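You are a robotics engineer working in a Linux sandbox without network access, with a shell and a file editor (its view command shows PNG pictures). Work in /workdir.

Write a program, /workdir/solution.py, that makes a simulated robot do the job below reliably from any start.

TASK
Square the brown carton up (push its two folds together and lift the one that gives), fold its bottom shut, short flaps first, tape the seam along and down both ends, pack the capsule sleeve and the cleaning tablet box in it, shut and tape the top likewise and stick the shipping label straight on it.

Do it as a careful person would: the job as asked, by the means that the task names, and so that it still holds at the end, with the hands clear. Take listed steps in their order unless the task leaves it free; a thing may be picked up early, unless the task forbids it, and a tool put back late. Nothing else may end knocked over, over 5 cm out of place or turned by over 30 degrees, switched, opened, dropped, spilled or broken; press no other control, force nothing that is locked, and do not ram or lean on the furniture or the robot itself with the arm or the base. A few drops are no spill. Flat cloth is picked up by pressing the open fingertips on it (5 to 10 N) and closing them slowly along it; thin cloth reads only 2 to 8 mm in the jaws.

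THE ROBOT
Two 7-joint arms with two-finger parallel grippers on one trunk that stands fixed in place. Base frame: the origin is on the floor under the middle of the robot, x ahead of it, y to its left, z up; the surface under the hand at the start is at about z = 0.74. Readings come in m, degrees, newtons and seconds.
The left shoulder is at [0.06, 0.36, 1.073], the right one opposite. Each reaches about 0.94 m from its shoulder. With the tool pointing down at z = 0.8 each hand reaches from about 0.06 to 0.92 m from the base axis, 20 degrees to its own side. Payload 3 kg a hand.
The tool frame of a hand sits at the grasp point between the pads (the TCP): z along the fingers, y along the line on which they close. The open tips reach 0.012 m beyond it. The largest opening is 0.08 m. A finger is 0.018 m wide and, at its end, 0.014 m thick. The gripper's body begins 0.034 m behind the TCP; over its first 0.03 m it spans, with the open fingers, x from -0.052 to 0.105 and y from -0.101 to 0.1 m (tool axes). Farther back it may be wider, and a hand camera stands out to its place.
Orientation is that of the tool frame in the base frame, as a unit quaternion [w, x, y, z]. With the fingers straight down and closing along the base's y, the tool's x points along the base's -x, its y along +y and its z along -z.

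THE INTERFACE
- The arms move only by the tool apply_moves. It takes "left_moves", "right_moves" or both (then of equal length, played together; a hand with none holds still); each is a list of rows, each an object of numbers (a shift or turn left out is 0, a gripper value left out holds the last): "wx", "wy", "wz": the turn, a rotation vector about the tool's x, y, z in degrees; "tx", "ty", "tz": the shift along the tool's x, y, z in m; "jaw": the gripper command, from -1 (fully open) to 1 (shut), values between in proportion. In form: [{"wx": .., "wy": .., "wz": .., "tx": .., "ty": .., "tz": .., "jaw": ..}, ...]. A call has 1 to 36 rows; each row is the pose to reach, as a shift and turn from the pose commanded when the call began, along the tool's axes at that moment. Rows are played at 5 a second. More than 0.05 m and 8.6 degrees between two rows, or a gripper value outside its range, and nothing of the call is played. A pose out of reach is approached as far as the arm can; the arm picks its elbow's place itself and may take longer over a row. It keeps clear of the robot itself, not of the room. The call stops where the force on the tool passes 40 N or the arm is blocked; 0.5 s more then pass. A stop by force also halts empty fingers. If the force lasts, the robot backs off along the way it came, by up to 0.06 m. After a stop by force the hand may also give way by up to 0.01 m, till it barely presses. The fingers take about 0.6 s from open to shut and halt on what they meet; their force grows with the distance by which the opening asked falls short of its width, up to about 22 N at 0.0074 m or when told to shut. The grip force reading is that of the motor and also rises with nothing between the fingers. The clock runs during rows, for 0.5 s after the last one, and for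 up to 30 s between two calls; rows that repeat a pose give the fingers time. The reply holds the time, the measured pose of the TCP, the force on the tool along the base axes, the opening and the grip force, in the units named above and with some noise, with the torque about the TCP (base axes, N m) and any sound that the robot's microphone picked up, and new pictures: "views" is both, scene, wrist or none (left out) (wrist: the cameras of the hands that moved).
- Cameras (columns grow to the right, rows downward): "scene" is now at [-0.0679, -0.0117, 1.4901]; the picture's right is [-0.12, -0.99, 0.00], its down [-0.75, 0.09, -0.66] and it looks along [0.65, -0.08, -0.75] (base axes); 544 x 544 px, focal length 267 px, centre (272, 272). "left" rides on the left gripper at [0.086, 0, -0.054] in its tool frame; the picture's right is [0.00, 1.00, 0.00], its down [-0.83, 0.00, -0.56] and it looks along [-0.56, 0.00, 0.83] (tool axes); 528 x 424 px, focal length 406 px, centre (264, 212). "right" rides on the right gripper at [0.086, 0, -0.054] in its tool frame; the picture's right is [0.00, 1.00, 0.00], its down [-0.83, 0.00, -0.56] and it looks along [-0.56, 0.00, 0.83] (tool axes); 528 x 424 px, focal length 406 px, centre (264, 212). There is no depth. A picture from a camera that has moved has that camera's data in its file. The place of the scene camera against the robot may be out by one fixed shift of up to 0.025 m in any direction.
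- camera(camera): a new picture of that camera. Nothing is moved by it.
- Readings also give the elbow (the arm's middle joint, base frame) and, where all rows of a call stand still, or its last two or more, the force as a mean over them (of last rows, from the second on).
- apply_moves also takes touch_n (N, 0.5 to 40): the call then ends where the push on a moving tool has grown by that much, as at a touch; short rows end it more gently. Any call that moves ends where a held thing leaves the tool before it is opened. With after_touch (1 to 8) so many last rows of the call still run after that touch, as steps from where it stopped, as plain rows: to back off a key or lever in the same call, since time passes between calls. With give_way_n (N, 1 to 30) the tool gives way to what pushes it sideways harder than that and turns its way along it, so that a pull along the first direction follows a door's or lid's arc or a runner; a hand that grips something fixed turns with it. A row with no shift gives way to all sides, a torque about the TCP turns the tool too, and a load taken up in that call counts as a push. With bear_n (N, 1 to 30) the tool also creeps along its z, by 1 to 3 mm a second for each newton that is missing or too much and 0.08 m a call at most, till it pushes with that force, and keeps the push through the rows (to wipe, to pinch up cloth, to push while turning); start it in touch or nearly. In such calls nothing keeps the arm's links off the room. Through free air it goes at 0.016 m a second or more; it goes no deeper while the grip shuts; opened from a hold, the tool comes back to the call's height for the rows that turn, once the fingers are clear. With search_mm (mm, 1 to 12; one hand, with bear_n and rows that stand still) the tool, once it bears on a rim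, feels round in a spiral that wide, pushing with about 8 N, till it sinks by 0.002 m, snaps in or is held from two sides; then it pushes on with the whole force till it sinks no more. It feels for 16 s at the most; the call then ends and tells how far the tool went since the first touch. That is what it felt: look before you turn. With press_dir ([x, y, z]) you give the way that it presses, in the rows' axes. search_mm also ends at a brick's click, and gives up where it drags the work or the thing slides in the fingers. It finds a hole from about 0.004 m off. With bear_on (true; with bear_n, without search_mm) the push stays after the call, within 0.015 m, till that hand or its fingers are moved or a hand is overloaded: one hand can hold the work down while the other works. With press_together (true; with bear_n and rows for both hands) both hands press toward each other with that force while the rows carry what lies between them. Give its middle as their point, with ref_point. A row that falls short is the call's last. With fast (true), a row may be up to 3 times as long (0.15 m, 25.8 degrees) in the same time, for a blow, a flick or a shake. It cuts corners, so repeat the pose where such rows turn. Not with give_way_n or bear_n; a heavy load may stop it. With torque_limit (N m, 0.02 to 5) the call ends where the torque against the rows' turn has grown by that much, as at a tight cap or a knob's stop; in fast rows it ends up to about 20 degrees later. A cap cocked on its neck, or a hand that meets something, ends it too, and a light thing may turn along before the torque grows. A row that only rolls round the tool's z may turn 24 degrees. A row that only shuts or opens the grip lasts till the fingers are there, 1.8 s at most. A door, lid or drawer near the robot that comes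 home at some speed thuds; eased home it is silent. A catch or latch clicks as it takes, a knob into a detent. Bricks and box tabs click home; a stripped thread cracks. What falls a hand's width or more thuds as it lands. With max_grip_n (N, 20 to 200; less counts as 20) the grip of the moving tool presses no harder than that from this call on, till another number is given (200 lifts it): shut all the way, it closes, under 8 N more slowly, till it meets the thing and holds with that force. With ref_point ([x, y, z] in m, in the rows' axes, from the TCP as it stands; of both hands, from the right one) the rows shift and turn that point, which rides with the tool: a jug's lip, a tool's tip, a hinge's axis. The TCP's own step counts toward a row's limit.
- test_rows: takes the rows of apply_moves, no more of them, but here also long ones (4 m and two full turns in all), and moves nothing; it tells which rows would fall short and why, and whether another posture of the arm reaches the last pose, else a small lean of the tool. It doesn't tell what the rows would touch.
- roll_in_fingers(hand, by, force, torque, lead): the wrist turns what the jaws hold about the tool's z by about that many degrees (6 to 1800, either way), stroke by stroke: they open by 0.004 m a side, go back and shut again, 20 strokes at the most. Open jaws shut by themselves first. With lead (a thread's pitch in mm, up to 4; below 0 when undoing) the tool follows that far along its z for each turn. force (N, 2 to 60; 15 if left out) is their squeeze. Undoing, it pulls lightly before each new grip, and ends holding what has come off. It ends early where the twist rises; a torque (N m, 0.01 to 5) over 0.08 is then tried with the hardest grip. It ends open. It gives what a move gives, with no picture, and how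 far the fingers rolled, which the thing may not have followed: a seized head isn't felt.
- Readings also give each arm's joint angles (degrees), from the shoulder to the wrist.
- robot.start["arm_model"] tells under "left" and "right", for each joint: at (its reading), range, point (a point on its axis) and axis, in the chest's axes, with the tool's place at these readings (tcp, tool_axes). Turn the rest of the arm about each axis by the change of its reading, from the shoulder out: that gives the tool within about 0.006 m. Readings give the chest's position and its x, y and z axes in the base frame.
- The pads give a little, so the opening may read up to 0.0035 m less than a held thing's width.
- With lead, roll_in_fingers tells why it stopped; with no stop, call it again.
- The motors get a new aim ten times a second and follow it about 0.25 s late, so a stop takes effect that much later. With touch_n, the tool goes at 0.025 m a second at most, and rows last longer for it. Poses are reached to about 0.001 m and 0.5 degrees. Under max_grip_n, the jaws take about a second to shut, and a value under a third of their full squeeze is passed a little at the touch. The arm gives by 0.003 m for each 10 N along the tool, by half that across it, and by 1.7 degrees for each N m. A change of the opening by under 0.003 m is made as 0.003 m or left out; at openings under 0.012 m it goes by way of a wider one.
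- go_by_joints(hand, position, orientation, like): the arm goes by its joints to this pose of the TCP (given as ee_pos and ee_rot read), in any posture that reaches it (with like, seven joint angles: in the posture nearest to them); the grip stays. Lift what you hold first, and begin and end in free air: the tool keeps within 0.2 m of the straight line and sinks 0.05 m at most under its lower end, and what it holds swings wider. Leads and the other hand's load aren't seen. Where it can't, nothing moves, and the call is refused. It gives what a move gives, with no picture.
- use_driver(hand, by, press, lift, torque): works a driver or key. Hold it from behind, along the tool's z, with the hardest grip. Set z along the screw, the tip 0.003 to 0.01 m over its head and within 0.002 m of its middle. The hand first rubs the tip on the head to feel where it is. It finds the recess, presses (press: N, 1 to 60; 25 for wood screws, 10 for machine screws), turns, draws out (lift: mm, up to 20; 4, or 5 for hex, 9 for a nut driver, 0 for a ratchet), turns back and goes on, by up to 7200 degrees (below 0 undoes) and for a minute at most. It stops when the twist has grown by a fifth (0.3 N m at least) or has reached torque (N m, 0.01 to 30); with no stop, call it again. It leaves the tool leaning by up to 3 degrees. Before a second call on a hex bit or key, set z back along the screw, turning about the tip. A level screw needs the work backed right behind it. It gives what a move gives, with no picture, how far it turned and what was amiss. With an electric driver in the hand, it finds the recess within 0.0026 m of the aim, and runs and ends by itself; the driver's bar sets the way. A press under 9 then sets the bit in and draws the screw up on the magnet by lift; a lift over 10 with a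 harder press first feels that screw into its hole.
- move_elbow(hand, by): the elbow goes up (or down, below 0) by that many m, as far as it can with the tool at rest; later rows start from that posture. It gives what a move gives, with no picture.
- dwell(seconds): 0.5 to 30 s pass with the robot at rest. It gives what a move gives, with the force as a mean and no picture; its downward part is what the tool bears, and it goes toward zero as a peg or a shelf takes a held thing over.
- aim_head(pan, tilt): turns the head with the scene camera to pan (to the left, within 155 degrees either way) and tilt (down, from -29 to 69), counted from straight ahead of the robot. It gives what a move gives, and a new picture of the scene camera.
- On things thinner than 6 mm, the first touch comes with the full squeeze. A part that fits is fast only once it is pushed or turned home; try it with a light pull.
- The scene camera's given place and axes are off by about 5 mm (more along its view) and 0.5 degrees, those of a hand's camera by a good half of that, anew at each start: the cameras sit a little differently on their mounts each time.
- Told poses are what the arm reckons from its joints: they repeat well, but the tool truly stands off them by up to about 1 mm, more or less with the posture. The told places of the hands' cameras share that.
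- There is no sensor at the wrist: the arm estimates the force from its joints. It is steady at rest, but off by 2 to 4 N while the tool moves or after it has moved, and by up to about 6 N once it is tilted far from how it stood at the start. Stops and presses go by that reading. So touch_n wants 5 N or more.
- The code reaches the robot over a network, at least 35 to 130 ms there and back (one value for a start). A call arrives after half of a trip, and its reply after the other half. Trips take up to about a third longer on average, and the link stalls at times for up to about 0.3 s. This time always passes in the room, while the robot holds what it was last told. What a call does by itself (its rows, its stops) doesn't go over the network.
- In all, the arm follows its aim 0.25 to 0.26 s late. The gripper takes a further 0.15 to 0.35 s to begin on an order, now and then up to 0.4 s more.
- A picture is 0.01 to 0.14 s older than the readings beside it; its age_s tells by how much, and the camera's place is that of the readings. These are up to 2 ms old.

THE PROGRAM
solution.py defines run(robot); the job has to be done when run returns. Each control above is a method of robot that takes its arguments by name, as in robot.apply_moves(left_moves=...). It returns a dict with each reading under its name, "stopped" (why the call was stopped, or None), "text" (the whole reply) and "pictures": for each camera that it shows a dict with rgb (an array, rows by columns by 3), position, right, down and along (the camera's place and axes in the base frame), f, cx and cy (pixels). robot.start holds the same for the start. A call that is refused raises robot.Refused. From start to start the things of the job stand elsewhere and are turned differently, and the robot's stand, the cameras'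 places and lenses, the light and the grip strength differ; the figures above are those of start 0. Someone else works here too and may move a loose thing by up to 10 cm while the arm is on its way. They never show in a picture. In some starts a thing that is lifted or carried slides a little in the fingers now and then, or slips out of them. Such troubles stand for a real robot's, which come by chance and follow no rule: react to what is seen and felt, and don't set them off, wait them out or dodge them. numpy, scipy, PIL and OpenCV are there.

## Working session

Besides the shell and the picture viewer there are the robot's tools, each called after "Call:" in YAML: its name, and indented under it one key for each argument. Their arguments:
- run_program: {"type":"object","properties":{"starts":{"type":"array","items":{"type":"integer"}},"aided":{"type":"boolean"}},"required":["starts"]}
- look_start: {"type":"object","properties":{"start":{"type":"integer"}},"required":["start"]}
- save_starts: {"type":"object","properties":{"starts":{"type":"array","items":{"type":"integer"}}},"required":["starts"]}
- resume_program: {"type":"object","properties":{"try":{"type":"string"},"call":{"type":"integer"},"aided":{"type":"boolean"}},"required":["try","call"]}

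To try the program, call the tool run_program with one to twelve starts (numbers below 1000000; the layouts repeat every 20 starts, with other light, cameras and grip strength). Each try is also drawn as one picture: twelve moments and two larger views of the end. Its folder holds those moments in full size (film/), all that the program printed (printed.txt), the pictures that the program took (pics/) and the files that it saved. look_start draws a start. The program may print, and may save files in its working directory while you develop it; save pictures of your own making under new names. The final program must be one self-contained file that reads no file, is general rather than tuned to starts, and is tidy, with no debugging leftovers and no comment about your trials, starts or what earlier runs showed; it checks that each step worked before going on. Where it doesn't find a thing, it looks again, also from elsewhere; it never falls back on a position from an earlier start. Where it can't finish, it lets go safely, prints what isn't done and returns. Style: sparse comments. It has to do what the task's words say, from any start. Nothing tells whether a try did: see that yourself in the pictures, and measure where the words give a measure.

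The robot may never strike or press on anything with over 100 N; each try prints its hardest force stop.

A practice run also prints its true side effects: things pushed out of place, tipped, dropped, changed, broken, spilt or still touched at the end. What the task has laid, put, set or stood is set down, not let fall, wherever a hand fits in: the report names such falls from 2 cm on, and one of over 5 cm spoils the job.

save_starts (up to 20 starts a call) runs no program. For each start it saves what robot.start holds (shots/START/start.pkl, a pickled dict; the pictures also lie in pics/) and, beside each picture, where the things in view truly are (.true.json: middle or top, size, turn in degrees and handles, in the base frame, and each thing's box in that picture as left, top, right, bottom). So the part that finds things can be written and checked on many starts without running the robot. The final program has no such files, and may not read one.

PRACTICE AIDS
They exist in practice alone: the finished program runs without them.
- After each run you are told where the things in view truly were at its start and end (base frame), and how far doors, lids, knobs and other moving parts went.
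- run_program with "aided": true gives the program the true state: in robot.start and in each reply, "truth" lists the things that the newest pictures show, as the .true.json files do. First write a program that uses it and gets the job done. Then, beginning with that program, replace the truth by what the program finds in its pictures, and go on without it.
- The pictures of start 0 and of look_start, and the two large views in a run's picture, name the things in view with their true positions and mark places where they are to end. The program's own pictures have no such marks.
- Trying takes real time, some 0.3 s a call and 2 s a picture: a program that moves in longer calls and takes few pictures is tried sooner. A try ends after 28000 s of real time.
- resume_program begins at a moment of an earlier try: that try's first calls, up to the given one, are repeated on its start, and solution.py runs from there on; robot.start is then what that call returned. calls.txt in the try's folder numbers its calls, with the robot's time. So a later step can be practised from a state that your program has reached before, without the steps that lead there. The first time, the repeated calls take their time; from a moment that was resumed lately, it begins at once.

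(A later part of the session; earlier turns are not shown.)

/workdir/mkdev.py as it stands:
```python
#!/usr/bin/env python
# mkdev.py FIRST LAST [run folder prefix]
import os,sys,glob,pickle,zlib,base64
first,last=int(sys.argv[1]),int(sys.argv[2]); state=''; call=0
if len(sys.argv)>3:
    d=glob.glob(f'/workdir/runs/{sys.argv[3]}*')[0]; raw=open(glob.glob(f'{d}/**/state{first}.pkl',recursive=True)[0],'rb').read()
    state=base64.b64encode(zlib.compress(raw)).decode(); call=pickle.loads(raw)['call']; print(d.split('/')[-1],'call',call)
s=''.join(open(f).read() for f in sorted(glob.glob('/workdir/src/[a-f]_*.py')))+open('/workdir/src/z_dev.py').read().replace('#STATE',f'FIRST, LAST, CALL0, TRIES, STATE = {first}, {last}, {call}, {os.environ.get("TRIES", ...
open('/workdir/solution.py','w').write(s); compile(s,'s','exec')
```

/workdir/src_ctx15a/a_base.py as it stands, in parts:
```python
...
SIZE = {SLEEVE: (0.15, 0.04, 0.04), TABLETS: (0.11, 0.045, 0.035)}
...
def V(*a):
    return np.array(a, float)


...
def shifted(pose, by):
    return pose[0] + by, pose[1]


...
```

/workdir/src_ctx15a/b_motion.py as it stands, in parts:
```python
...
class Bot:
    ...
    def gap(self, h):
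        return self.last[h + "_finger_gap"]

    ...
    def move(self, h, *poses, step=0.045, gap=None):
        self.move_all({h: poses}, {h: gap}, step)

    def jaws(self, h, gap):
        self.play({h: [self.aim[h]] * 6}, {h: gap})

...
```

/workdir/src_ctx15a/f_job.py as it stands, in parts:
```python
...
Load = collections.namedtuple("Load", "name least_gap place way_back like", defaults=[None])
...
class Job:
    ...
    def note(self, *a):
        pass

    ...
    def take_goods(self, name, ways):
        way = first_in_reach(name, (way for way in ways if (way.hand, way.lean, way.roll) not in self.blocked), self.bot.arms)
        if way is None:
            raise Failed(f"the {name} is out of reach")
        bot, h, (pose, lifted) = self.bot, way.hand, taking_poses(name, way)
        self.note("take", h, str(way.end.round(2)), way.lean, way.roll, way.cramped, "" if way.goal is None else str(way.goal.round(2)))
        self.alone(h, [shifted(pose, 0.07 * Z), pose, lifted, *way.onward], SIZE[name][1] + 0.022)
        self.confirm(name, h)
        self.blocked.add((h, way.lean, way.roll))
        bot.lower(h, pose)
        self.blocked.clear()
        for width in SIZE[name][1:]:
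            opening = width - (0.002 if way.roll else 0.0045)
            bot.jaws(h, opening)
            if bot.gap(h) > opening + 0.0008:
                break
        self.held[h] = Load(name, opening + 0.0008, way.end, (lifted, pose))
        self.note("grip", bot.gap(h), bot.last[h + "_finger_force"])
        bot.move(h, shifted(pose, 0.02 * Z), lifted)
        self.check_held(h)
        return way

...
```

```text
  TROUBLE c353 ['see_flaps', 'locate', 'search']
  car 0.472 -0.170 [ 0.8 85.   0. ] m0.58 err 4 -1 0.2 bb90 bt-16 bw91 lb90 lt58 lw89
  car 0.449 -0.169 [ 1.2 85.   0. ] m0.59 err -19 -1 0.7 bb90 bt-16 bw91 lb90 lt58 lw89
  car 0.471 -0.169 [ 1.1 85.   0. ] m0.60 err 3 -1 0.5 bb90 bt-16 bw91 lb90 lt58 lw89
  car 0.451 -0.170 [ 1.1 85.   0. ] m0.54 err -17 -2 0.6 bb90 bt-16 bw91 lb90 lt58 lw89
  car 0.472 -0.169 [ 1. 85.  0.] m0.58 err 4 -1 0.4 bb90 bt-16 bw91 lb90 lt58 lw89
  car 0.469 -0.169 [ 0.6 85.   0. ] m0.56 err 1 -1 0.1 bb90 bt-16 bw91 lb90 lt58 lw89
  car 0.472 -0.169 [ 0.5 85.   0. ] m0.59 err 4 -1 -0.1 bb90 bt-16 bw91 lb90 lt58 lw89
Trouble in the step 'fold the top's long flaps': the carton wasn't found
  TROUBLE c407 ['see_flaps', 'locate', 'search']
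  car 0.471 -0.169 [ 0.2 85.   0. ] m0.58 err 3 -0 -0.3 bb90 bt-16 bw91 lb90 lt58 lw89
  car 0.449 -0.170 [ 1.2 85.   0. ] m0.57 err -19 -1 0.7 bb90 bt-16 bw91 lb90 lt58 lw89
  car 0.472 -0.169 [ 0.5 85.   0. ] m0.59 err 4 -0 -0.1 bb90 bt-16 bw91 lb90 lt58 lw89
  car 0.449 -0.170 [ 0.8 85.   0. ] m0.62 err -19 -1 0.3 bb90 bt-16 bw91 lb90 lt58 lw89
  car 0.472 -0.170 [ 1. 85.  0.] m0.58 err 4 -1 0.4 bb90 bt-16 bw91 lb90 lt58 lw89
Trouble in the step 'fold the top's long flaps': the carton wasn't found
  TROUBLE c439 ['see_flaps', 'locate', 'search']
  car 0.472 -0.169 [ 0.9 85.   0. ] m0.58 err 4 -0 0.3 bb90 bt-16 bw91 lb90 lt58 lw89
  car 0.449 -0.169 [ 0.9 85.   0. ] m0.59 err -19 -1 0.3 bb90 bt-16 bw91 lb90 lt58 lw89
  car 0.471 -0.169 [ 0.8 85.   0. ] m0.60 err 3 -0 0.2 bb90 bt-16 bw91 lb90 lt58 lw89
  car 0.451 -0.169 [ 2.1 85.   0. ] m0.54 err -17 -0 1.5 bb90 bt-16 bw91 lb90 lt58 lw89
  car 0.472 -0.169 [ 0.2 85.   0. ] m0.58 err 4 -0 -0.3 bb90 bt-16 bw91 lb90 lt58 lw89
Trouble in the step 'fold the top's long flaps': the carton wasn't found
  TROUBLE c477 ['see_flaps', 'locate', 'search']
GAVE UP 13

start 603: the program ran to its end; ended at 972 s after 380 calls; force stops 0; side effects: capsule sleeve was let fall 2 cm into its place; picture: runs/134_start603/film.png
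truly, at the start (base frame, m): brown carton middle [0.47, 0.075, 0.742], turned -117.0 degrees; capsule sleeve middle [0.656, 0.066, 0.76], turned 103.0 degrees; brown carton inside top [0.43, 0.095, 0.813], turned -117.0 degrees; cleaning tablet box middle [0.574, -0.223, 0.757], turned -79.0 degrees; shipping label middle [0.632, 0.253, 0.815], turned -71.0 degrees; label feeder middle [0.657, 0.261, 0.777], turned -71.0 degrees; long dark post middle [0.615, 0.455, 0.832], turned -90.0 degrees; red tape gun middle [0.521, -0.382, 0.769], turned -4.0 degrees; leaflet middle [0.825, -0.147, 0.873], turned -86.0 degrees; brown carton left bottom flap middle [0.41, 0.139, 0.748], turned to 0.0 degrees (shut 90.0, open 0.0); brown carton left wall middle [0.483, 0.102, 0.748], turned to 2.0 degrees (shut 90.0, open 0.0); long dark post middle [0.615, 0.505, 0.832], turned -90.0 degrees; brass thumb nut middle [0.535, 0.46, 0.75], turned -90.0 degrees; brown carton front bottom flap middle [0.392, 0.114, 0.742], turned to 0.0 degrees (shut 90.0, open 0.0); brown carton back top flap middle [0.484, -0.089, 0.751], turned to 0.0 degrees (shut 90.0, open 0.0); brown carton left top flap middle [0.557, 0.065, 0.748], turned to 0.0 degrees (shut 90.0, open 0.0)
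truly, at the end (base frame, m): brown carton middle [0.498, -0.07, 0.792], turned -92.0 degrees; shipping label middle [0.454, -0.075, 0.845], turned -1.0 degrees; folded orange t-shirt middle [0.522, -0.585, 0.791], turned -90.0 degrees; long dark post middle [0.615, 0.455, 0.832], turned -91.0 degrees; folded orange t-shirt middle [0.522, -0.59, 0.771], turned -89.0 degrees; red tape gun middle [0.527, -0.382, 0.769], turned -4.0 degrees; long dark post middle [0.615, 0.505, 0.832], turned -90.0 degrees; brass thumb nut middle [0.535, 0.46, 0.75], turned -90.0 degrees; folded orange t-shirt middle [0.521, -0.583, 0.75], turned -91.0 degrees; brass thumb nut middle [0.535, 0.515, 0.75], turned -90.0 degrees; pale shelf middle [0.42, 0.57, 0.745], turned -90.0 degrees; short pale post middle [0.615, 0.555, 0.818], turned -90.0 degrees; brown carton right top flap middle [0.424, -0.134, 0.839], turned to 90.0 degrees (shut 90.0, open 0.0); brown carton right wall middle [0.422, -0.17, 0.792], turned to 89.8 degrees (shut 90.0, open 0.0); label feeder middle [0.657, 0.261, 0.777], turned -71.0 degrees; post rack middle [0.615, 0.53, 0.758], turned -90.0 degrees
truly, parts that move: brown carton left bottom flap turns from 90 (shut) to 0 (open) degrees: 0 at the start, 0 to 148.9 on the way, 89.7 at the end; brown carton left wall turns from 90 (shut) to 0 (open) degrees: 2 at the start, 2 to 132.4 on the way, 89.8 at the end; brown carton front bottom flap turns from 90 (shut) to 0 (open) degrees: 0 at the start, 0 to 90.4 on the way, 90 at the end; brown carton back top flap turns from 90 (shut) to 0 (open) degrees: 0 at the start, -111.1 to 90.2 on the way, 90.2 at the end; brown carton left top flap turns from 90 (shut) to 0 (open) degrees: 0 at the start, 0 to 135.9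 on the way, 90 at the end; brown carton front top flap turns from 90 (shut) to 0 (open) degrees: 0 at the start, -111.4 to 90.3 on the way, 90.3 at the end; brown carton back bottom flap turns from 90 (shut) to 0 (open) degrees: 0 at the start, 0 to 90.4 on the way, 90 at the end; brown carton right top flap turns from 90 (shut) to 0 (open) degrees: -0 at the start, -0 to 136 on the way, 90 at the end
END 16

start 604: the program ran to its end; ended at 946 s after 375 calls; force stops 0; side effects: capsule sleeve was let fall 2 cm into its place; picture: runs/134_start604/film.png
truly, at the start (base frame, m): capsule sleeve middle [0.433, 0.242, 0.76], turned 18.0 degrees; brown carton inside top [0.365, -0.022, 0.813], turned -75.0 degrees; cleaning tablet box middle [0.658, -0.224, 0.757], turned -37.0 degrees; shipping label middle [0.601, 0.171, 0.815], turned -115.0 degrees; brown carton back top flap middle [0.528, -0.122, 0.751], turned to 0.0 degrees (shut 90.0, open 0.0); brown carton back wall middle [0.445, -0.145, 0.751], turned to 178.0 degrees (shut 90.0, open 0.0); red tape gun middle [0.567, -0.374, 0.769], turned -3.0 degrees; label feeder middle [0.624, 0.16, 0.777], turned -115.0 degrees; long dark post middle [0.615, 0.455, 0.832], turned -90.0 degrees; brown carton back bottom flap middle [0.361, -0.168, 0.751], turned to 0.0 degrees (shut 90.0, open 0.0); brown carton front top flap middle [0.491, 0.013, 0.742], turned to 0.0 degrees (shut 90.0, open 0.0); long dark post middle [0.615, 0.505, 0.832], turned -90.0 degrees; leaflet middle [0.85, -0.055, 0.873], turned -84.0 degrees; brown carton left top flap middle [0.48, 0.041, 0.748], turned to 0.0 degrees (shut 90.0, open 0.0); brass thumb nut middle [0.535, 0.46, 0.75], turned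 -90.0 degrees; brown carton left wall middle [0.4, 0.019, 0.748], turned to 2.0 degrees (shut 90.0, open 0.0)
truly, at the end (base frame, m): brown carton middle [0.5, -0.109, 0.792], turned -97.0 degrees; shipping label middle [0.457, -0.101, 0.845], turned -7.0 degrees; folded orange t-shirt middle [0.522, -0.585, 0.791], turned -90.0 degrees; long dark post middle [0.615, 0.455, 0.832], turned -90.0 degrees; folded orange t-shirt middle [0.522, -0.59, 0.771], turned -89.0 degrees; long dark post middle [0.615, 0.505, 0.832], turned -90.0 degrees; folded orange t-shirt middle [0.521, -0.583, 0.75], turned -91.0 degrees; brown carton right top flap middle [0.421, -0.166, 0.839], turned to 89.8 degrees (shut 90.0, open 0.0); red tape gun middle [0.57, -0.374, 0.769], turned -3.0 degrees; brown carton right wall middle [0.416, -0.202, 0.792], turned to 89.8 degrees (shut 90.0, open 0.0); pale shelf middle [0.42, 0.57, 0.745], turned -90.0 degrees; short pale post middle [0.615, 0.555, 0.818], turned -90.0 degrees; post rack middle [0.615, 0.53, 0.758], turned -90.0 degrees; short pale post middle [0.615, 0.605, 0.818], turned -90.0 degrees; brown carton back top flap middle [0.393, -0.096, 0.843], turned to 90.2 degrees (shut 90.0, open 0.0); brown carton front top flap middle [0.465, -0.105, 0.843], turned to 90.2 degrees (shut 90.0, open 0.0)
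truly, parts that move: brown carton back top flap turns from 90 (shut) to 0 (open) degrees: 0 at the start, -112.3 to 90.2 on the way, 90.2 at the end; brown carton back wall turns from 90 (shut) to 0 (open) degrees: 178 at the start, 47.5 to 178 on the way, 90.2 at the end; brown carton back bottom flap turns from 90 (shut) to 0 (open) degrees: 0 at the start, 0 to 90.4 on the way, 90 at the end; brown carton front top flap turns from 90 (shut) to 0 (open) degrees: 0 at the start, -111.6 to 90.2 on the way, 90.2 at the end; brown carton left top flap turns from 90 (shut) to 0 (open) degrees: 0 at the start, 0 to 135.5 on the way, 89.8 at the end; brown carton left wall turns from 90 (shut) to 0 (open) degrees: 2 at the start, 2 to 132.5 on the way, 89.8 at the end; brown carton left bottom flap turns from 90 (shut) to 0 (open) degrees: 0 at the start, 0 to 148.4 on the way, 89.7 at the end; brown carton right bottom flap turns from 90 (shut) to 0 (open) degrees: -0 at the start, -0 to 91.6 on the way, 89.7 at the end
END 16

start 605: the program ran to its end; ended at 956 s after 365 calls; force stops 0; side effects: cleaning tablet box was let fall 3 cm into its place; picture: runs/134_start605/film.png
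truly, at the start (base frame, m): capsule sleeve middle [0.49, 0.011, 0.76], turned -178.0 degrees; brown carton inside top [0.38, -0.151, 0.813], turned -84.0 degrees; cleaning tablet box middle [0.643, -0.125, 0.757], turned -69.0 degrees; shipping label middle [0.685, 0.177, 0.815], turned -102.0 degrees; brown carton back top flap middle [0.524, -0.277, 0.751], turned to 0.0 degrees (shut 90.0, open 0.0); brown carton back wall middle [0.438, -0.286, 0.751], turned to 178.0 degrees (shut 90.0, open 0.0); label feeder middle [0.711, 0.171, 0.777], turned -102.0 degrees; red tape gun middle [0.494, -0.471, 0.769], turned 2.0 degrees; long dark post middle [0.615, 0.355, 0.832], turned -90.0 degrees; brown carton back bottom flap middle [0.352, -0.294, 0.751], turned to 0.0 degrees (shut 90.0, open 0.0); long dark post middle [0.615, 0.405, 0.832], turned -90.0 degrees; brown carton front top flap middle [0.51, -0.138, 0.742], turned to 0.0 degrees (shut 90.0, open 0.0); brown carton left top flap middle [0.503, -0.108, 0.748], turned to 0.0 degrees (shut 90.0, open 0.0); brown carton left wall middle [0.421, -0.116, 0.748], turned to 2.0 degrees (shut 90.0, open 0.0); brown carton front bottom flap middle [0.338, -0.155, 0.742], turned to 0.0 degrees (shut 90.0, open 0.0); leaflet middle [0.831, -0.186, 0.873], turned -82.0 degrees
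truly, at the end (base frame, m): brown carton middle [0.506, -0.089, 0.792], turned -90.0 degrees; shipping label middle [0.466, -0.084, 0.845], turned 0.0 degrees; red tape gun middle [0.498, -0.469, 0.769], turned 3.0 degrees; long dark post middle [0.615, 0.355, 0.832], turned -90.0 degrees; long dark post middle [0.615, 0.405, 0.832], turned -90.0 degrees; pale shelf middle [0.42, 0.47, 0.745], turned -90.0 degrees; brass thumb nut middle [0.535, 0.36, 0.75], turned -90.0 degrees; brass thumb nut middle [0.535, 0.415, 0.75], turned -90.0 degrees; short pale post middle [0.615, 0.455, 0.818], turned -90.0 degrees; short pale post middle [0.615, 0.505, 0.818], turned -90.0 degrees; folded orange t-shirt middle [0.522, -0.685, 0.791], turned -90.0 degrees; brown carton right top flap middle [0.433, -0.155, 0.839], turned to 90.0 degrees (shut 90.0, open 0.0); brown carton right wall middle [0.433, -0.19, 0.792], turned to 89.8 degrees (shut 90.0, open 0.0); post rack middle [0.615, 0.43, 0.758], turned -90.0 degrees; folded orange t-shirt middle [0.522, -0.69, 0.771], turned -89.0 degrees; small carafe middle [0.445, 0.615, 0.774], turned -90.0 degrees
truly, parts that move: brown carton back top flap turns from 90 (shut) to 0 (open) degrees: 0 at the start, -111.5 to 90.3 on the way, 90.3 at the end; brown carton back wall turns from 90 (shut) to 0 (open) degrees: 178 at the start, 47.4 to 178 on the way, 90.2 at the end; brown carton back bottom flap turns from 90 (shut) to 0 (open) degrees: 0 at the start, 0 to 90.4 on the way, 90 at the end; brown carton front top flap turns from 90 (shut) to 0 (open) degrees: 0 at the start, -111.6 to 90.3 on the way, 90.3 at the end; brown carton left top flap turns from 90 (shut) to 0 (open) degrees: 0 at the start, 0 to 135.9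 on the way, 90 at the end; brown carton left wall turns from 90 (shut) to 0 (open) degrees: 2 at the start, 2 to 132.6 on the way, 89.8 at the end; brown carton front bottom flap turns from 90 (shut) to 0 (open) degrees: 0 at the start, 0 to 90.4 on the way, 90 at the end; brown carton left bottom flap turns from 90 (shut) to 0 (open) degrees: 0 at the start, 0 to 149.8 on the way, 89.7 at the end
END 16

start 606: the program ran to its end; ended at 960 s after 377 calls; force stops 0; side effects: cleaning tablet box was let fall 3 cm into its place; picture: runs/134_start606/film.png
truly, at the start (base frame, m): capsule sleeve middle [0.608, -0.056, 0.76], turned 70.0 degrees; brown carton inside top [0.355, -0.084, 0.813], turned -105.0 degrees; cleaning tablet box middle [0.575, -0.263, 0.757], turned -141.0 degrees; shipping label middle [0.416, 0.271, 0.815], turned -129.0 degrees; red tape gun middle [0.584, -0.427, 0.769], turned 0.0 degrees; leaflet middle [0.81, -0.038, 0.873], turned -94.0 degrees; brown carton back top flap middle [0.444, -0.254, 0.751], turned to 0.0 degrees (shut 90.0, open 0.0); brown carton back wall middle [0.361, -0.231, 0.751], turned to 178.0 degrees (shut 90.0, open 0.0); long dark post middle [0.565, 0.405, 0.832], turned -90.0 degrees; label feeder middle [0.437, 0.255, 0.777], turned -129.0 degrees; folded orange t-shirt middle [0.472, -0.635, 0.791], turned -90.0 degrees; brown carton left top flap middle [0.485, -0.089, 0.748], turned to 0.0 degrees (shut 90.0, open 0.0); folded orange t-shirt middle [0.472, -0.64, 0.771], turned -89.0 degrees; long dark post middle [0.565, 0.455, 0.832], turned -90.0 degrees; folded orange t-shirt middle [0.471, -0.633, 0.75], turned -91.0 degrees; brown carton back bottom flap middle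 [0.277, -0.208, 0.751], turned to 0.0 degrees (shut 90.0, open 0.0)
truly, at the end (base frame, m): brown carton middle [0.502, -0.106, 0.792], turned -89.0 degrees; shipping label middle [0.46, -0.101, 0.845], turned 1.0 degrees; long dark post middle [0.565, 0.405, 0.832], turned -90.0 degrees; label feeder middle [0.437, 0.255, 0.777], turned -129.0 degrees; long dark post middle [0.565, 0.455, 0.832], turned -90.0 degrees; folded orange t-shirt middle [0.472, -0.635, 0.791], turned -90.0 degrees; short pale post middle [0.565, 0.505, 0.818], turned -90.0 degrees; brass thumb nut middle [0.485, 0.465, 0.75], turned -90.0 degrees; folded orange t-shirt middle [0.472, -0.64, 0.771], turned -89.0 degrees; pale shelf middle [0.37, 0.52, 0.745], turned -90.0 degrees; brown carton right top flap middle [0.431, -0.173, 0.839], turned to 90.0 degrees (shut 90.0, open 0.0); folded orange t-shirt middle [0.471, -0.633, 0.75], turned -91.0 degrees; short pale post middle [0.565, 0.555, 0.818], turned -90.0 degrees; brown carton right wall middle [0.431, -0.209, 0.792], turned to 89.8 degrees (shut 90.0, open 0.0); red tape gun middle [0.586, -0.428, 0.769], turned 0.0 degrees; post rack middle [0.565, 0.48, 0.758], turned -90.0 degrees
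truly, parts that move: brown carton back top flap turns from 90 (shut) to 0 (open) degrees: 0 at the start, -111.3 to 90.3 on the way, 90.3 at the end; brown carton back wall turns from 90 (shut) to 0 (open) degrees: 178 at the start, 48.1 to 178 on the way, 90.2 at the end; brown carton left top flap turns from 90 (shut) to 0 (open) degrees: 0 at the start, 0 to 136 on the way, 90 at the end; brown carton back bottom flap turns from 90 (shut) to 0 (open) degrees: 0 at the start, 0 to 90.4 on the way, 90 at the end; brown carton front top flap turns from 90 (shut) to 0 (open) degrees: 0 at the start, -111.7 to 90.3 on the way, 90.3 at the end; brown carton right wall turns from 90 (shut) to 0 (open) degrees: 2 at the start, 2 to 89.9 on the way, 89.8 at the end; brown carton left wall turns from 90 (shut) to 0 (open) degrees: 2 at the start, 2 to 131.9 on the way, 89.8 at the end; brown carton left bottom flap turns from 90 (shut) to 0 (open) degrees: 0 at the start, 0 to 152.2 on the way, 89.7 at the end
END 16

start 607: the program ran to its end; ended at 960 s after 387 calls; force stops 0; side effects: capsule sleeve was let fall 2 cm into its place; picture: runs/134_start607/film.png
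truly, at the start (base frame, m): capsule sleeve middle [0.584, 0.012, 0.76], turned -70.0 degrees; brown carton inside top [0.341, -0.098, 0.813], turned -79.0 degrees; cleaning tablet box middle [0.628, -0.201, 0.757], turned -69.0 degrees; shipping label middle [0.424, 0.202, 0.815], turned -102.0 degrees; label feeder middle [0.449, 0.196, 0.777], turned -102.0 degrees; red tape gun middle [0.443, -0.42, 0.769], turned 4.0 degrees; long dark post middle [0.565, 0.405, 0.832], turned -90.0 degrees; brown carton back top flap middle [0.497, -0.21, 0.751], turned to 0.0 degrees (shut 90.0, open 0.0); brown carton back wall middle [0.412, -0.227, 0.751], turned to 178.0 degrees (shut 90.0, open 0.0); long dark post middle [0.565, 0.455, 0.832], turned -90.0 degrees; brown carton back bottom flap middle [0.327, -0.243, 0.751], turned to 0.0 degrees (shut 90.0, open 0.0); brass thumb nut middle [0.485, 0.41, 0.75], turned -90.0 degrees; leaflet middle [0.806, -0.017, 0.873], turned -97.0 degrees; short pale post middle [0.565, 0.505, 0.818], turned -90.0 degrees; brown carton left top flap middle [0.46, -0.044, 0.748], turned to 0.0 degrees (shut 90.0, open 0.0); post rack middle [0.565, 0.48, 0.758], turned -90.0 degrees
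truly, at the end (base frame, m): brown carton middle [0.512, -0.124, 0.792], turned -93.0 degrees; shipping label middle [0.47, -0.118, 0.845], turned -2.0 degrees; long dark post middle [0.565, 0.405, 0.832], turned -90.0 degrees; long dark post middle [0.565, 0.455, 0.832], turned -90.0 degrees; red tape gun middle [0.445, -0.416, 0.769], turned 4.0 degrees; brass thumb nut middle [0.485, 0.41, 0.75], turned -90.0 degrees; folded orange t-shirt middle [0.471, -0.635, 0.791], turned -90.0 degrees; label feeder middle [0.449, 0.196, 0.777], turned -102.0 degrees; short pale post middle [0.565, 0.505, 0.818], turned -90.0 degrees; brass thumb nut middle [0.485, 0.465, 0.75], turned -90.0 degrees; folded orange t-shirt middle [0.472, -0.64, 0.771], turned -89.0 degrees; pale shelf middle [0.37, 0.52, 0.745], turned -90.0 degrees; brown carton right top flap middle [0.436, -0.186, 0.839], turned to 90.0 degrees (shut 90.0, open 0.0); brown carton right wall middle [0.434, -0.222, 0.792], turned to 89.8 degrees (shut 90.0, open 0.0); folded orange t-shirt middle [0.47, -0.633, 0.75], turned -91.0 degrees; short pale post middle [0.565, 0.555, 0.818], turned -90.0 degrees
truly, parts that move: brown carton back top flap turns from 90 (shut) to 0 (open) degrees: 0 at the start, -112.4 to 90.3 on the way, 90.3 at the end; brown carton back wall turns from 90 (shut) to 0 (open) degrees: 178 at the start, 47.5 to 178 on the way, 90.2 at the end; brown carton back bottom flap turns from 90 (shut) to 0 (open) degrees: 0 at the start, 0 to 90.4 on the way, 90 at the end; brown carton left top flap turns from 90 (shut) to 0 (open) degrees: 0 at the start, 0 to 136 on the way, 90 at the end; brown carton right bottom flap turns from 90 (shut) to 0 (open) degrees: -0 at the start,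 -0 to 91.5 on the way, 89.7 at the end; brown carton right wall turns from 90 (shut) to 0 (open) degrees: 2 at the start, 2 to 89.9 on the way, 89.8 at the end; brown carton right top flap turns from 90 (shut) to 0 (open) degrees: -0 at the start, -1.2 to 136 on the way, 90 at the end; brown carton front top flap turns from 90 (shut) to 0 (open) degrees: 0 at the start, -111.1 to 90.4 on the way, 90.3 at the end
END 16

start 608: the program ran to its end; ended at 1036 s after 427 calls; force stops 0; side effects: capsule sleeve was let fall 2 cm into its place; picture: runs/134_start608/film.png
truly, at the start (base frame, m): capsule sleeve middle [0.59, 0.075, 0.76], turned 122.0 degrees; brown carton inside top [0.362, 0.036, 0.813], turned -99.0 degrees; cleaning tablet box middle [0.684, -0.082, 0.757], turned 78.0 degrees; shipping label middle [0.585, 0.302, 0.815], turned -95.0 degrees; brown carton back top flap middle [0.47, -0.122, 0.751], turned to 0.0 degrees (shut 90.0, open 0.0); label feeder middle [0.611, 0.3, 0.777], turned -95.0 degrees; brown carton back wall middle [0.385, -0.109, 0.751], turned to 178.0 degrees (shut 90.0, open 0.0); brown carton front top flap middle [0.491, 0.016, 0.742], turned to 0.0 degrees (shut 90.0, open 0.0); brown carton left top flap middle [0.492, 0.046, 0.748], turned to 0.0 degrees (shut 90.0, open 0.0); long dark post middle [0.615, 0.505, 0.832], turned -90.0 degrees; red tape gun middle [0.546, -0.328, 0.769], turned 4.0 degrees; brown carton left wall middle [0.411, 0.059, 0.748], turned to 2.0 degrees (shut 90.0, open 0.0); brown carton back bottom flap middle [0.3, -0.096, 0.751], turned to 0.0 degrees (shut 90.0, open 0.0); long dark post middle [0.615, 0.555, 0.832], turned -90.0 degrees; brown carton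 front bottom flap middle [0.321, 0.042, 0.742], turned to 0.0 degrees (shut 90.0, open 0.0); brown carton left bottom flap middle [0.329, 0.071, 0.748], turned to 0.0 degrees (shut 90.0, open 0.0)
truly, at the end (base frame, m): brown carton middle [0.488, -0.038, 0.792], turned -90.0 degrees; shipping label middle [0.443, -0.041, 0.845], turned 1.0 degrees; folded orange t-shirt middle [0.521, -0.535, 0.791], turned -90.0 degrees; folded orange t-shirt middle [0.522, -0.541, 0.771], turned -89.0 degrees; folded orange t-shirt middle [0.52, -0.534, 0.75], turned -91.0 degrees; long dark post middle [0.615, 0.505, 0.832], turned -90.0 degrees; red tape gun middle [0.549, -0.339, 0.769], turned 9.0 degrees; label feeder middle [0.611, 0.3, 0.777], turned -95.0 degrees; brass thumb nut middle [0.535, 0.51, 0.75], turned -90.0 degrees; long dark post middle [0.615, 0.555, 0.832], turned -90.0 degrees; brown carton left top flap middle [0.416, 0.028, 0.839], turned to 89.7 degrees (shut 90.0, open 0.0); brown carton left wall middle [0.415, 0.064, 0.792], turned to 89.8 degrees (shut 90.0, open 0.0); brass thumb nut middle [0.535, 0.565, 0.75], turned -90.0 degrees; pale shelf middle [0.42, 0.62, 0.745], turned -90.0 degrees; brown carton right wall middle [0.416, -0.14, 0.792], turned to 89.8 degrees (shut 90.0, open 0.0); brown carton right top flap middle [0.416, -0.104, 0.839], turned to 89.7 degrees (shut 90.0, open 0.0)
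truly, parts that move: brown carton back top flap turns from 90 (shut) to 0 (open) degrees: 0 at the start, -111.6 to 90 on the way, 90 at the end; brown carton back wall turns from 90 (shut) to 0 (open) degrees: 178 at the start, 47.8 to 178 on the way, 90.2 at the end; brown carton front top flap turns from 90 (shut) to 0 (open) degrees: 0 at the start, -111.8 to 90 on the way, 90 at the end; brown carton left top flap turns from 90 (shut) to 0 (open) degrees: 0 at the start, 0 to 135.6 on the way, 89.7 at the end; brown carton left wall turns from 90 (shut) to 0 (open) degrees: 2 at the start, 2 to 132.2 on the way, 89.8 at the end; brown carton back bottom flap turns from 90 (shut) to 0 (open) degrees: 0 at the start, -0.4 to 90.4 on the way, 90.1 at the end; brown carton front bottom flap turns from 90 (shut) to 0 (open) degrees: 0 at the start, -0.3 to 90.4 on the way, 90 at the end; brown carton left bottom flap turns from 90 (shut) to 0 (open) degrees: 0 at the start, 0 to 150.6 on the way, 89.7 at the end
  ! 147 stopped in row 4 (right hand): the held thing left the tool; the commanded pose is now the measured 
Trouble in the step 'tape the bottom': the arm was stopped: stopped in row 4 (right hand): the held thing left the tool; the commanded pose is now the measured one
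  TROUBLE c147 ['tape', 'take_gun', 'move', 'move_all', 'play', 'take']
END 16

start 609: the program ran to its end; ended at 1074 s after 433 calls; force stops 0; side effects: none; picture: runs/134_start609/film.png
truly, at the start (base frame, m): capsule sleeve middle [0.553, -0.036, 0.76], turned -96.0 degrees; brown carton inside top [0.35, -0.05, 0.813], turned -90.0 degrees; cleaning tablet box middle [0.594, -0.161, 0.757], turned -174.0 degrees; shipping label middle [0.545, 0.21, 0.815], turned -90.0 degrees; long dark post middle [0.565, 0.405, 0.832], turned -90.0 degrees; label feeder middle [0.571, 0.21, 0.777], turned -90.0 degrees; red tape gun middle [0.459, -0.426, 0.769], turned 10.0 degrees; brown carton back top flap middle [0.481, -0.19, 0.751], turned to 0.0 degrees (shut 90.0, open 0.0); long dark post middle [0.565, 0.455, 0.832], turned -90.0 degrees; leaflet middle [0.769, -0.12, 0.873], turned -90.0 degrees; brown carton back wall middle [0.395, -0.19, 0.751], turned to 178.0 degrees (shut 90.0, open 0.0); brass thumb nut middle [0.485, 0.41, 0.75], turned -90.0 degrees; short pale post middle [0.565, 0.505, 0.818], turned -90.0 degrees; brown carton front top flap middle [0.481, -0.05, 0.742], turned to 0.0 degrees (shut 90.0, open 0.0); brown carton back bottom flap middle [0.309, -0.19, 0.751], turned to 0.0 degrees (shut 90.0, open 0.0); brown carton left top flap middle [0.477, -0.02, 0.748], turned to 0.0 degrees (shut 90.0, open 0.0)
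truly, at the end (base frame, m): brown carton middle [0.51, -0.105, 0.792], turned -86.0 degrees; shipping label middle [0.467, -0.102, 0.845], turned 5.0 degrees; long dark post middle [0.565, 0.405, 0.832], turned -90.0 degrees; long dark post middle [0.565, 0.455, 0.832], turned -90.0 degrees; red tape gun middle [0.457, -0.429, 0.769], turned 13.0 degrees; brass thumb nut middle [0.485, 0.41, 0.75], turned -90.0 degrees; folded orange t-shirt middle [0.471, -0.635, 0.791], turned -90.0 degrees; short pale post middle [0.565, 0.505, 0.818], turned -90.0 degrees; brass thumb nut middle [0.485, 0.465, 0.75], turned -90.0 degrees; folded orange t-shirt middle [0.472, -0.64, 0.771], turned -89.0 degrees; pale shelf middle [0.37, 0.52, 0.745], turned -90.0 degrees; brown carton right top flap middle [0.443, -0.176, 0.839], turned to 89.6 degrees (shut 90.0, open 0.0); folded orange t-shirt middle [0.47, -0.634, 0.75], turned -91.0 degrees; short pale post middle [0.565, 0.555, 0.818], turned -90.0 degrees; brown carton right wall middle [0.446, -0.212, 0.792], turned to 89.8 degrees (shut 90.0, open 0.0); label feeder middle [0.571, 0.21, 0.777], turned -90.0 degrees
truly, parts that move: brown carton back top flap turns from 90 (shut) to 0 (open) degrees: 0 at the start, -112 to 90 on the way, 89.6 at the end; brown carton back wall turns from 90 (shut) to 0 (open) degrees: 178 at the start, 47.4 to 178 on the way, 90.2 at the end; brown carton front top flap turns from 90 (shut) to 0 (open) degrees: 0 at the start, -112.5 to 90.1 on the way, 89.5 at the end; brown carton back bottom flap turns from 90 (shut) to 0 (open) degrees: 0 at the start, 0 to 90.4 on the way, 90.1 at the end; brown carton left top flap turns from 90 (shut) to 0 (open) degrees: 0 at the start,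 0 to 135.6 on the way, 89.6 at the end; brown carton right wall turns from 90 (shut) to 0 (open) degrees: 2 at the start, 2 to 89.9 on the way, 89.8 at the end; brown carton left wall turns from 90 (shut) to 0 (open) degrees: 2 at the start, 2 to 132.6 on the way, 89.8 at the end; brown carton front bottom flap turns from 90 (shut) to 0 (open) degrees: 0 at the start, 0 to 90.4 on the way, 90 at the end
  ! 293 stopped in row 4 (right hand): the held thing left the tool; the commanded pose is now the measured 
Trouble in the step 'tape the top': the arm was stopped: stopped in row 4 (right hand): the held thing left the tool; the commanded pose is now the measured one
  TROUBLE c293 ['tape', 'take_gun', 'move', 'move_all', 'play', 'take']
  MOVED cap calls 334 335 t854 [ 0.464 -0.085  0.767] [ 0.465 -0.104  0.768] tcp 0.14>0.13
END 16
```

```bash
cd /workdir && grep -v "  J " runs/134_start602/log.txt | sed -n '/^9 spread/,/^13 /p' | cut -c1-200; grep -v "  J " runs/134_start602/log.txt | sed -n '/^13 /,$p' | head -12 | cut -c1-200; ls runs/134_start602/pics | awk -F_ '$1>250 && $1<345' | grep png | tr '\n' ' '; cat dev/mont.py
```

```text
9 spread the top's long fl t524 c212
  confirm car [5 1 0] 0.8334
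  car 0.462 -0.171 [  3.5   0.  -64. ] m0.92 err 1 0 1.3 bb90 bt-64 bw93 lb90 lt-0 lw87
10 pack the capsule sleeve t566 c230
  cap 0.641 0.140 [-149.9] m0.94 err 0 -1 0.1 
  take left [ 0.64  0.14 30.09] 28 14 0.0273 
  confirm cap [1 2 0] 0.9535
  grip 0.0410 21.2000
  SLID 239 cap [12. -1. 63.] [21.  0. 57.] 85.0 53
  SLID 240 cap [21.  0. 57.] [27.  0. 21.] 90.0 32
  car 0.462 -0.161 [  3.9   0.  -64. ] m0.83 err 1 -2 0.8 bb90 bt-63 bw93 lb90 lt1 lw87
11 pack the tablet box t604 c245
  tab 0.699 -0.561 [89.4] m0.99 err -1 0 -0.6 
  take right [ 0.7  -0.56 89.44] 28 0 0.0014 
  confirm tab [0 1 0] 0.9790
  grip 0.0440 23.4000
  car 0.463 -0.161 [  4.5   0.  -64. ] m0.76 err 2 -1 1.1 bb90 bt-64 bw93 lb90 lt1 lw87
12 fold the top's short fla t646 c260
  confirm car [ 5 -2 2] 0.8484
  ! 267 stopped in row 31 (right hand): the force on the tool passed its limit at 45 N (the readings are fro
  ! 268 stopped in row 10 (right hand): the force on the tool passed its limit at 45 N (the readings are fro
  TROUBLE c268 ['fold_short_flaps', 'bend', 'both', 'both', 'play', 'take']
[(array([ 0.446, -0.054,  0.825]), [45.5, 24.9, 4.4, 129.1, 58.8, 13.6, -2.3]), (array([ 0.466, -0.266,  0.84 ]), [4.6, 7.8, 4.5, 149.7, 53.8, 31.5, -44.4])]
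  car 0.464 -0.144 [  4.1  85.  -64. ] m0.79 err 1 -0 0.7 bb90 bt-63 bw92 lb90 lt58 lw88
  car 0.464 -0.145 [  4.1  85.  -64. ] m0.79 err 1 -1 0.7 bb90 bt-63 bw92 lb90 lt58 lw88
  confirm car [ 3 -2 1] 0.9173
  MOVED cap calls 287 288 t708 [ 0.503 -0.167  0.796] [ 0.497 -0.195  0.795] tcp 0.11>0.11
  MOVED tab calls 287 288 t708 [ 0.437 -0.133  0.765] [ 0.433 -0.158  0.765] tcp 0.12>0.12
  car 0.459 -0.171 [  1.  85. -64.] m0.78 err 2 -1 0.7 bb90 bt-63 bw92 lb90 lt58 lw88
13 fold the top's long flap t717 c292
13 fold the top's long flap t717 c292
  confirm car [ 3 -2 0] 0.9412
  ! 300 stopped in row 30 (right hand): the force on the tool passed its limit at 44 N (the readings are fro
  ! 301 stopped in row 8 (right hand): the force on the tool passed its limit at 45 N (the readings are from
  TROUBLE c301 ['fold_long_flaps', 'bend', 'both', 'both', 'play', 'take']
[(array([ 0.374, -0.178,  0.905]), [66.4, 22.2, -3.4, 117.7, -45.9, 35.5, 101.1]), (array([ 0.54 , -0.171,  0.912]), [15.2, 21.6, 3.6, 111.6, 7.6, 73.7, -165.8])]
  car 0.471 -0.169 [ 0.3 85.   0. ] m0.58 err 3 -1 -0.2 bb90 bt-16 bw91 lb90 lt58 lw89
  car 0.449 -0.170 [ 1. 85.  0.] m0.57 err -19 -2 0.4 bb90 bt-16 bw91 lb90 lt58 lw89
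  car 0.471 -0.169 [ 1.1 85.   0. ] m0.60 err 3 -0 0.6 bt-16 bw91 lb90 lt58 lw89
  car 0.450 -0.170 [ 1.3 85.   0. ] m0.59 err -18 -2 0.7 bb90 bt-16 bw91 lb90 lt58 lw89
  car 0.471 -0.169 [ 0.6 85.   0. ] m0.58 err 3 -1 0.1 bb90 bt-16 bw91 lb90 lt58 lw89
  TROUBLE c353 ['see_flaps', 'locate', 'search']
253_left.png 259_left.png 272_left.png 274_left.png 278_left.png 288_left.png 292_right.png 294_right.png 305_left.png 309_left.png 314_scene.png 324_left.png 326_left.png 330_left.png 338_left.png 343_left.png import sys
from PIL import Image, ImageDraw
out=sys.argv[1]; cols=int(sys.argv[2]); scale=float(sys.argv[3]); fs=sys.argv[4:]
ims=[]
for f in fs:
    rotate=f.endswith(':r')
    f=f[:-2] if rotate else f
    im=Image.open(f).convert('RGB')
    if rotate: im=im.rotate(180)
    im=im.resize((int(im.width*scale),int(im.height*scale)),Image.LANCZOS)
    ImageDraw.Draw(im).text((3,3),f.split('/')[-1],fill=(255,255,0))
    ims.append(im)
W=max(i.width for i in ims);H=max(i.height for i in ims)
m=Image.new('RGB',(W*cols,H*((len(ims)+cols-1)//cols)))
for j,im in enumerate(ims): m.paste(im,((j%cols)*W,(j//cols)*H))
m.save(out)
```

```bash
cd /workdir && P=runs/134_start602/pics; ls $P | awk -F_ '$1>225 && $1<275' | grep png | tr '\n' ' '; python dev/mont.py /tmp/m.png 3 0.8 $(ls $P/*.png | awk -F/ '{split($4,a,"_"); if (a[1]>230 && a[1]<279) print}'); grep -v "  J " runs/134_start602/log.txt | sed -n '1,14p' | cut -c1-160; grep -h "take " runs/134_*/log.txt | awk '{print $(NF>9?7:NF-2), $0}' | cut -c1-90 | grep -v " 28 0 " | head -30
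```

```text
227_left.png 228_right.png 232_left.png 240_left.png 245_left.png 253_left.png 259_left.png 272_left.png 274_left.png 0 look the table over t0 c0
1 make room t8 c8
  tab 0.606 -0.299 [63.] m0.98 err -1 0 0.0 
  take right [ 0.61 -0.3  63.  ] 14 0 0.0219 [ 0.7  -0.56 90.  ]
  confirm tab [0.  0.75 0. ] 0.9772
  grip 0.0437 22.2000
  cap 0.583 -0.046 [-64.] m0.90 err -2 1 0.0 
  take left [  0.58  -0.05 116.  ] 0 0 0.0156 [   0.64    0.14 -150.  ]
  confirm cap [0 3 0] 0.9118
  grip 0.0382 20.6000
  edge 0.230 bench [ 0.46 -0.17  1.  ] flat [ 0.465 -0.169 20.   ]
2 square the carton up t76 c35
  car 0.406 -0.268 [7.] m0.96 err -2 -1 0.1 bb0 bt0 bw178 lb0 lw2
  confirm car [0. 0. 0.] 0.9999
14   take right [  0.66  -0.28 213.66] 14 0 0.0101 [ 0.32 -0.5  90.  ]
0   take left [ 0.69 -0.08 73.69] 0 -14 0.0093 [ 0.36  0.22 60.  ]
-14   take left [  0.61  -0.18 123.31] -14 0 0.0070 [ 0.66  0.2  90.  ]
]   take left [  0.6    0.11 116.5 ] 14 0 0.0073 [  0.7    0.36 120.  ]
]   take right [ 0.61 -0.3  63.  ] 14 0 0.0219 [ 0.7  -0.56 90.  ]
]   take left [  0.58  -0.05 116.  ] 0 0 0.0156 [   0.64    0.14 -150.  ]
28   take left [ 0.64  0.14 30.09] 28 14 0.0273 
-14   take left [  0.58  -0.22 101.16] -14 0 0.0065 [ 0.38  0.34 90.  ]
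0   take left [  0.66   0.07 103.91] 0 0 0.0140 [  0.46   0.42 150.  ]
]   take left [  0.43   0.24 197.5 ] 14 0 0.0105 [  0.5    0.38 120.  ]
14   take right [  0.57  -0.26 219.19] 14 0 0.0167 [   0.34   -0.44 -150.  ]
0   take left [  0.61  -0.06 250.03] 0 0 0.0020 [   0.6     0.24 -150.  ]
28   take right [   0.34   -0.44 -149.72] 28 14 0.0084 
-14   take left [  0.63  -0.2  111.06] -14 -14 0.0132 [  0.62   0.26 150.  ]
0   take left [  0.59   0.01 110.31] 0 0 0.0168 [  0.6    0.14 120.  ]
14   take left [  0.59   0.07 121.25] 14 0 0.0025 [  0.36   0.36 120.  ]
14   take right [  0.59  -0.16 186.56] 14 0 0.0072 [   0.7    -0.58 -120.  ]
14   take left [  0.55  -0.04 264.44] 14 -14 0.0097 [   0.34    0.26 -120.  ]
```

View /tmp/m.png

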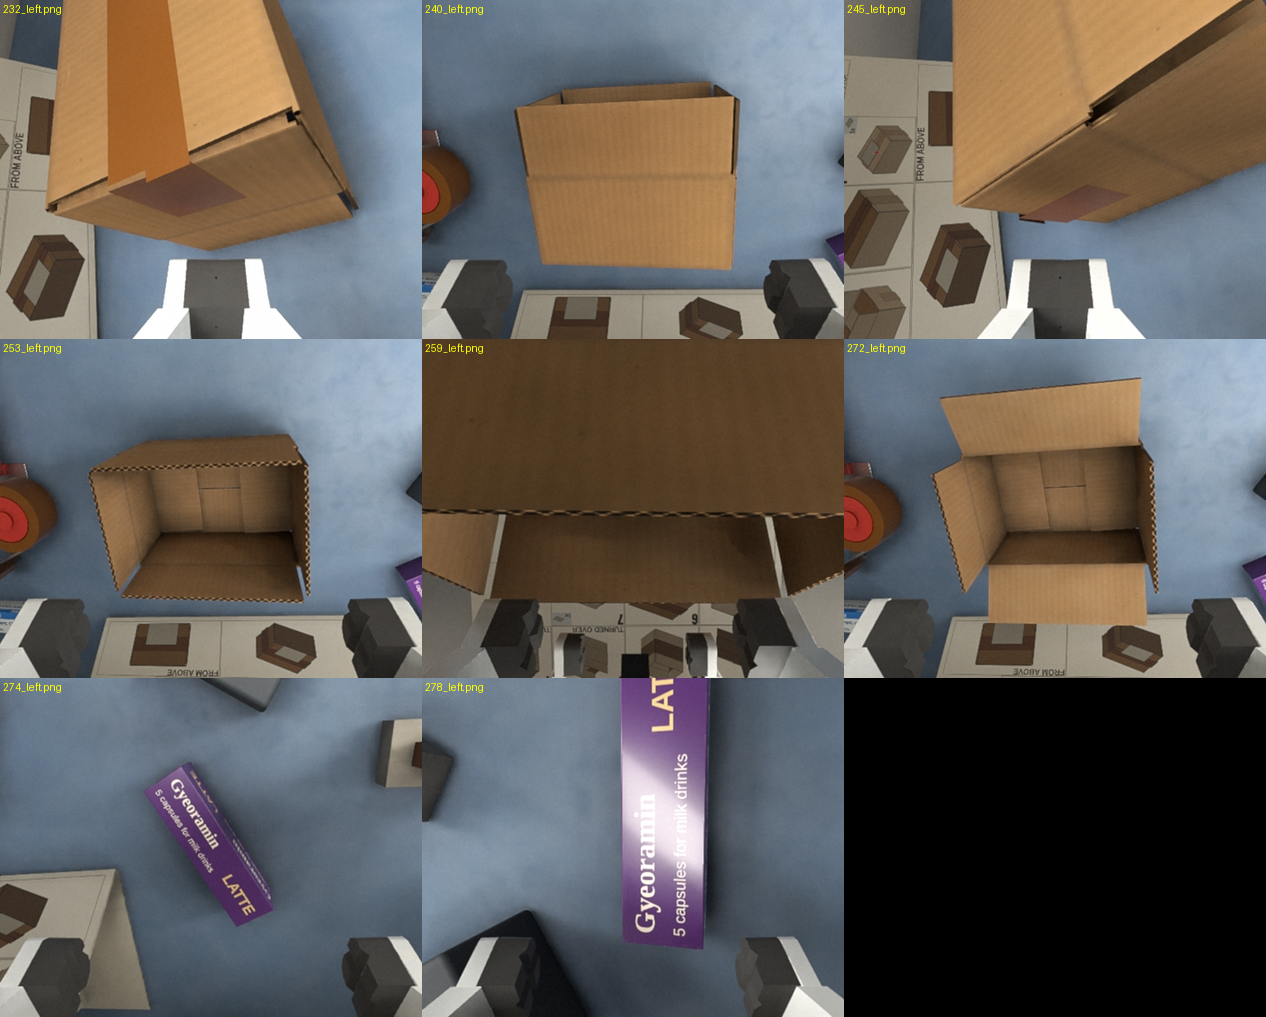

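```bash
cd /workdir && P=runs/134_start602/pics; python dev/mont.py /tmp/m.png 3 0.8 $P/288_left.png $P/305_left.png $P/324_left.png; grep -v "  J " runs/134_start606/log.txt | sed -n '/^10 /,/^12 /p' | cut -c1-160;  grep -h "SLID.*\(cap\|tab\)" runs/134_*/log.txt | cut -c1-100
```

```text
10 pack the capsule sleeve t560 c216
  cap 0.601 0.242 [-149.2] m0.90 err 0 1 0.8 
  take left [   0.6     0.24 -149.16] 28 0 0.0014 
  confirm cap [-0.75 0.  -0.75] 0.9539
  grip 0.0381 16.0000
  ! 228 stopped in row 11 (left hand): the force on the tool changed by as much as was asked; the commanded 
  SLID 228 cap [45. -0. 42.] [53. -1. 32.] -91.0 17
  car 0.429 -0.108 [  1.   0. -64.] m0.87 err -0 1 1.3 bt-63 bw93 lt-0 lw87
11 pack the tablet box t597 c232
  tab 0.340 -0.440 [-149.7] m0.95 err -1 -1 0.3 
  take right [   0.34   -0.44 -149.72] 28 14 0.0084 
  confirm tab [-0.75  0.  -0.375] 0.9030
  grip 0.0465 20.4000
  car 0.427 -0.108 [  1.6   0.  -64. ] m0.81 err 0 0 1.3 bt-63 bw93 lt-0 lw87
12 fold the top's short fla t637 c251
  SLID 216 cap [45.  0. 42.] [53. -0. 31.] 88.0 17
  SLID 237 cap [44. -1. 42.] [52. -0. 31.] -91.0 17
  SLID 239 cap [12. -1. 63.] [21.  0. 57.] 85.0 53
  SLID 240 cap [21.  0. 57.] [27.  0. 21.] 90.0 32
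  SLID 229 cap [45.  0. 42.] [53.  0. 31.] 87.0 16
  SLID 228 cap [46. -1. 43.] [54. -0. 32.] -98.0 17
  SLID 215 cap [47. -1. 43.] [54. -0. 32.] 87.0 17
  SLID 228 cap [45. -0. 42.] [53. -1. 32.] -91.0 17
  SLID 240 cap [45. -0. 42.] [53. -0. 31.] -95.0 17
  SLID 282 cap [45. -0. 42.] [52.  0. 32.] 88.0 17
  SLID 222 cap [45.  0. 43.] [55. -0. 31.] 95.0 16
```

View /tmp/m.png

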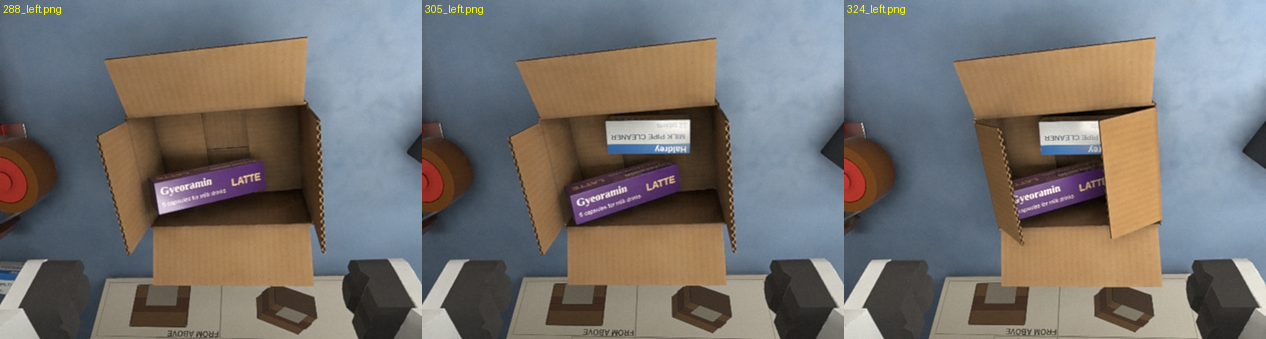

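```bash
cd /workdir && python - <<'EOF'
p='src/f_job.py'; s=open(p).read()
old=s[s.index("        for width in SIZE[name][1:]:"):s.index("        bot.move(h, shifted(pose, 0.02 * Z), lifted)")]
new='''        for opening in V(*SIZE[name][1:]) - 0.0045:
            bot.jaws(h, opening + 0.0032 * bool(way.roll))
            if bot.gap(h) > opening + (0.004 if way.roll else 0.0008):
                break
        if way.roll:
            bot.move(h, shifted(pose, 0.01 * Z))
            bot.jaws(h, opening)
        self.held[h] = Load(name, opening + 0.0008, way.end, (lifted, pose))
        self.note("grip", bot.gap(h), bot.last[h + "_finger_force"])
'''
s=s.replace(old,new)
open(p,'w').write(s)
EOF
./mkdev.py 10 12 134_start602
```

```text
134_start602 call 230
```

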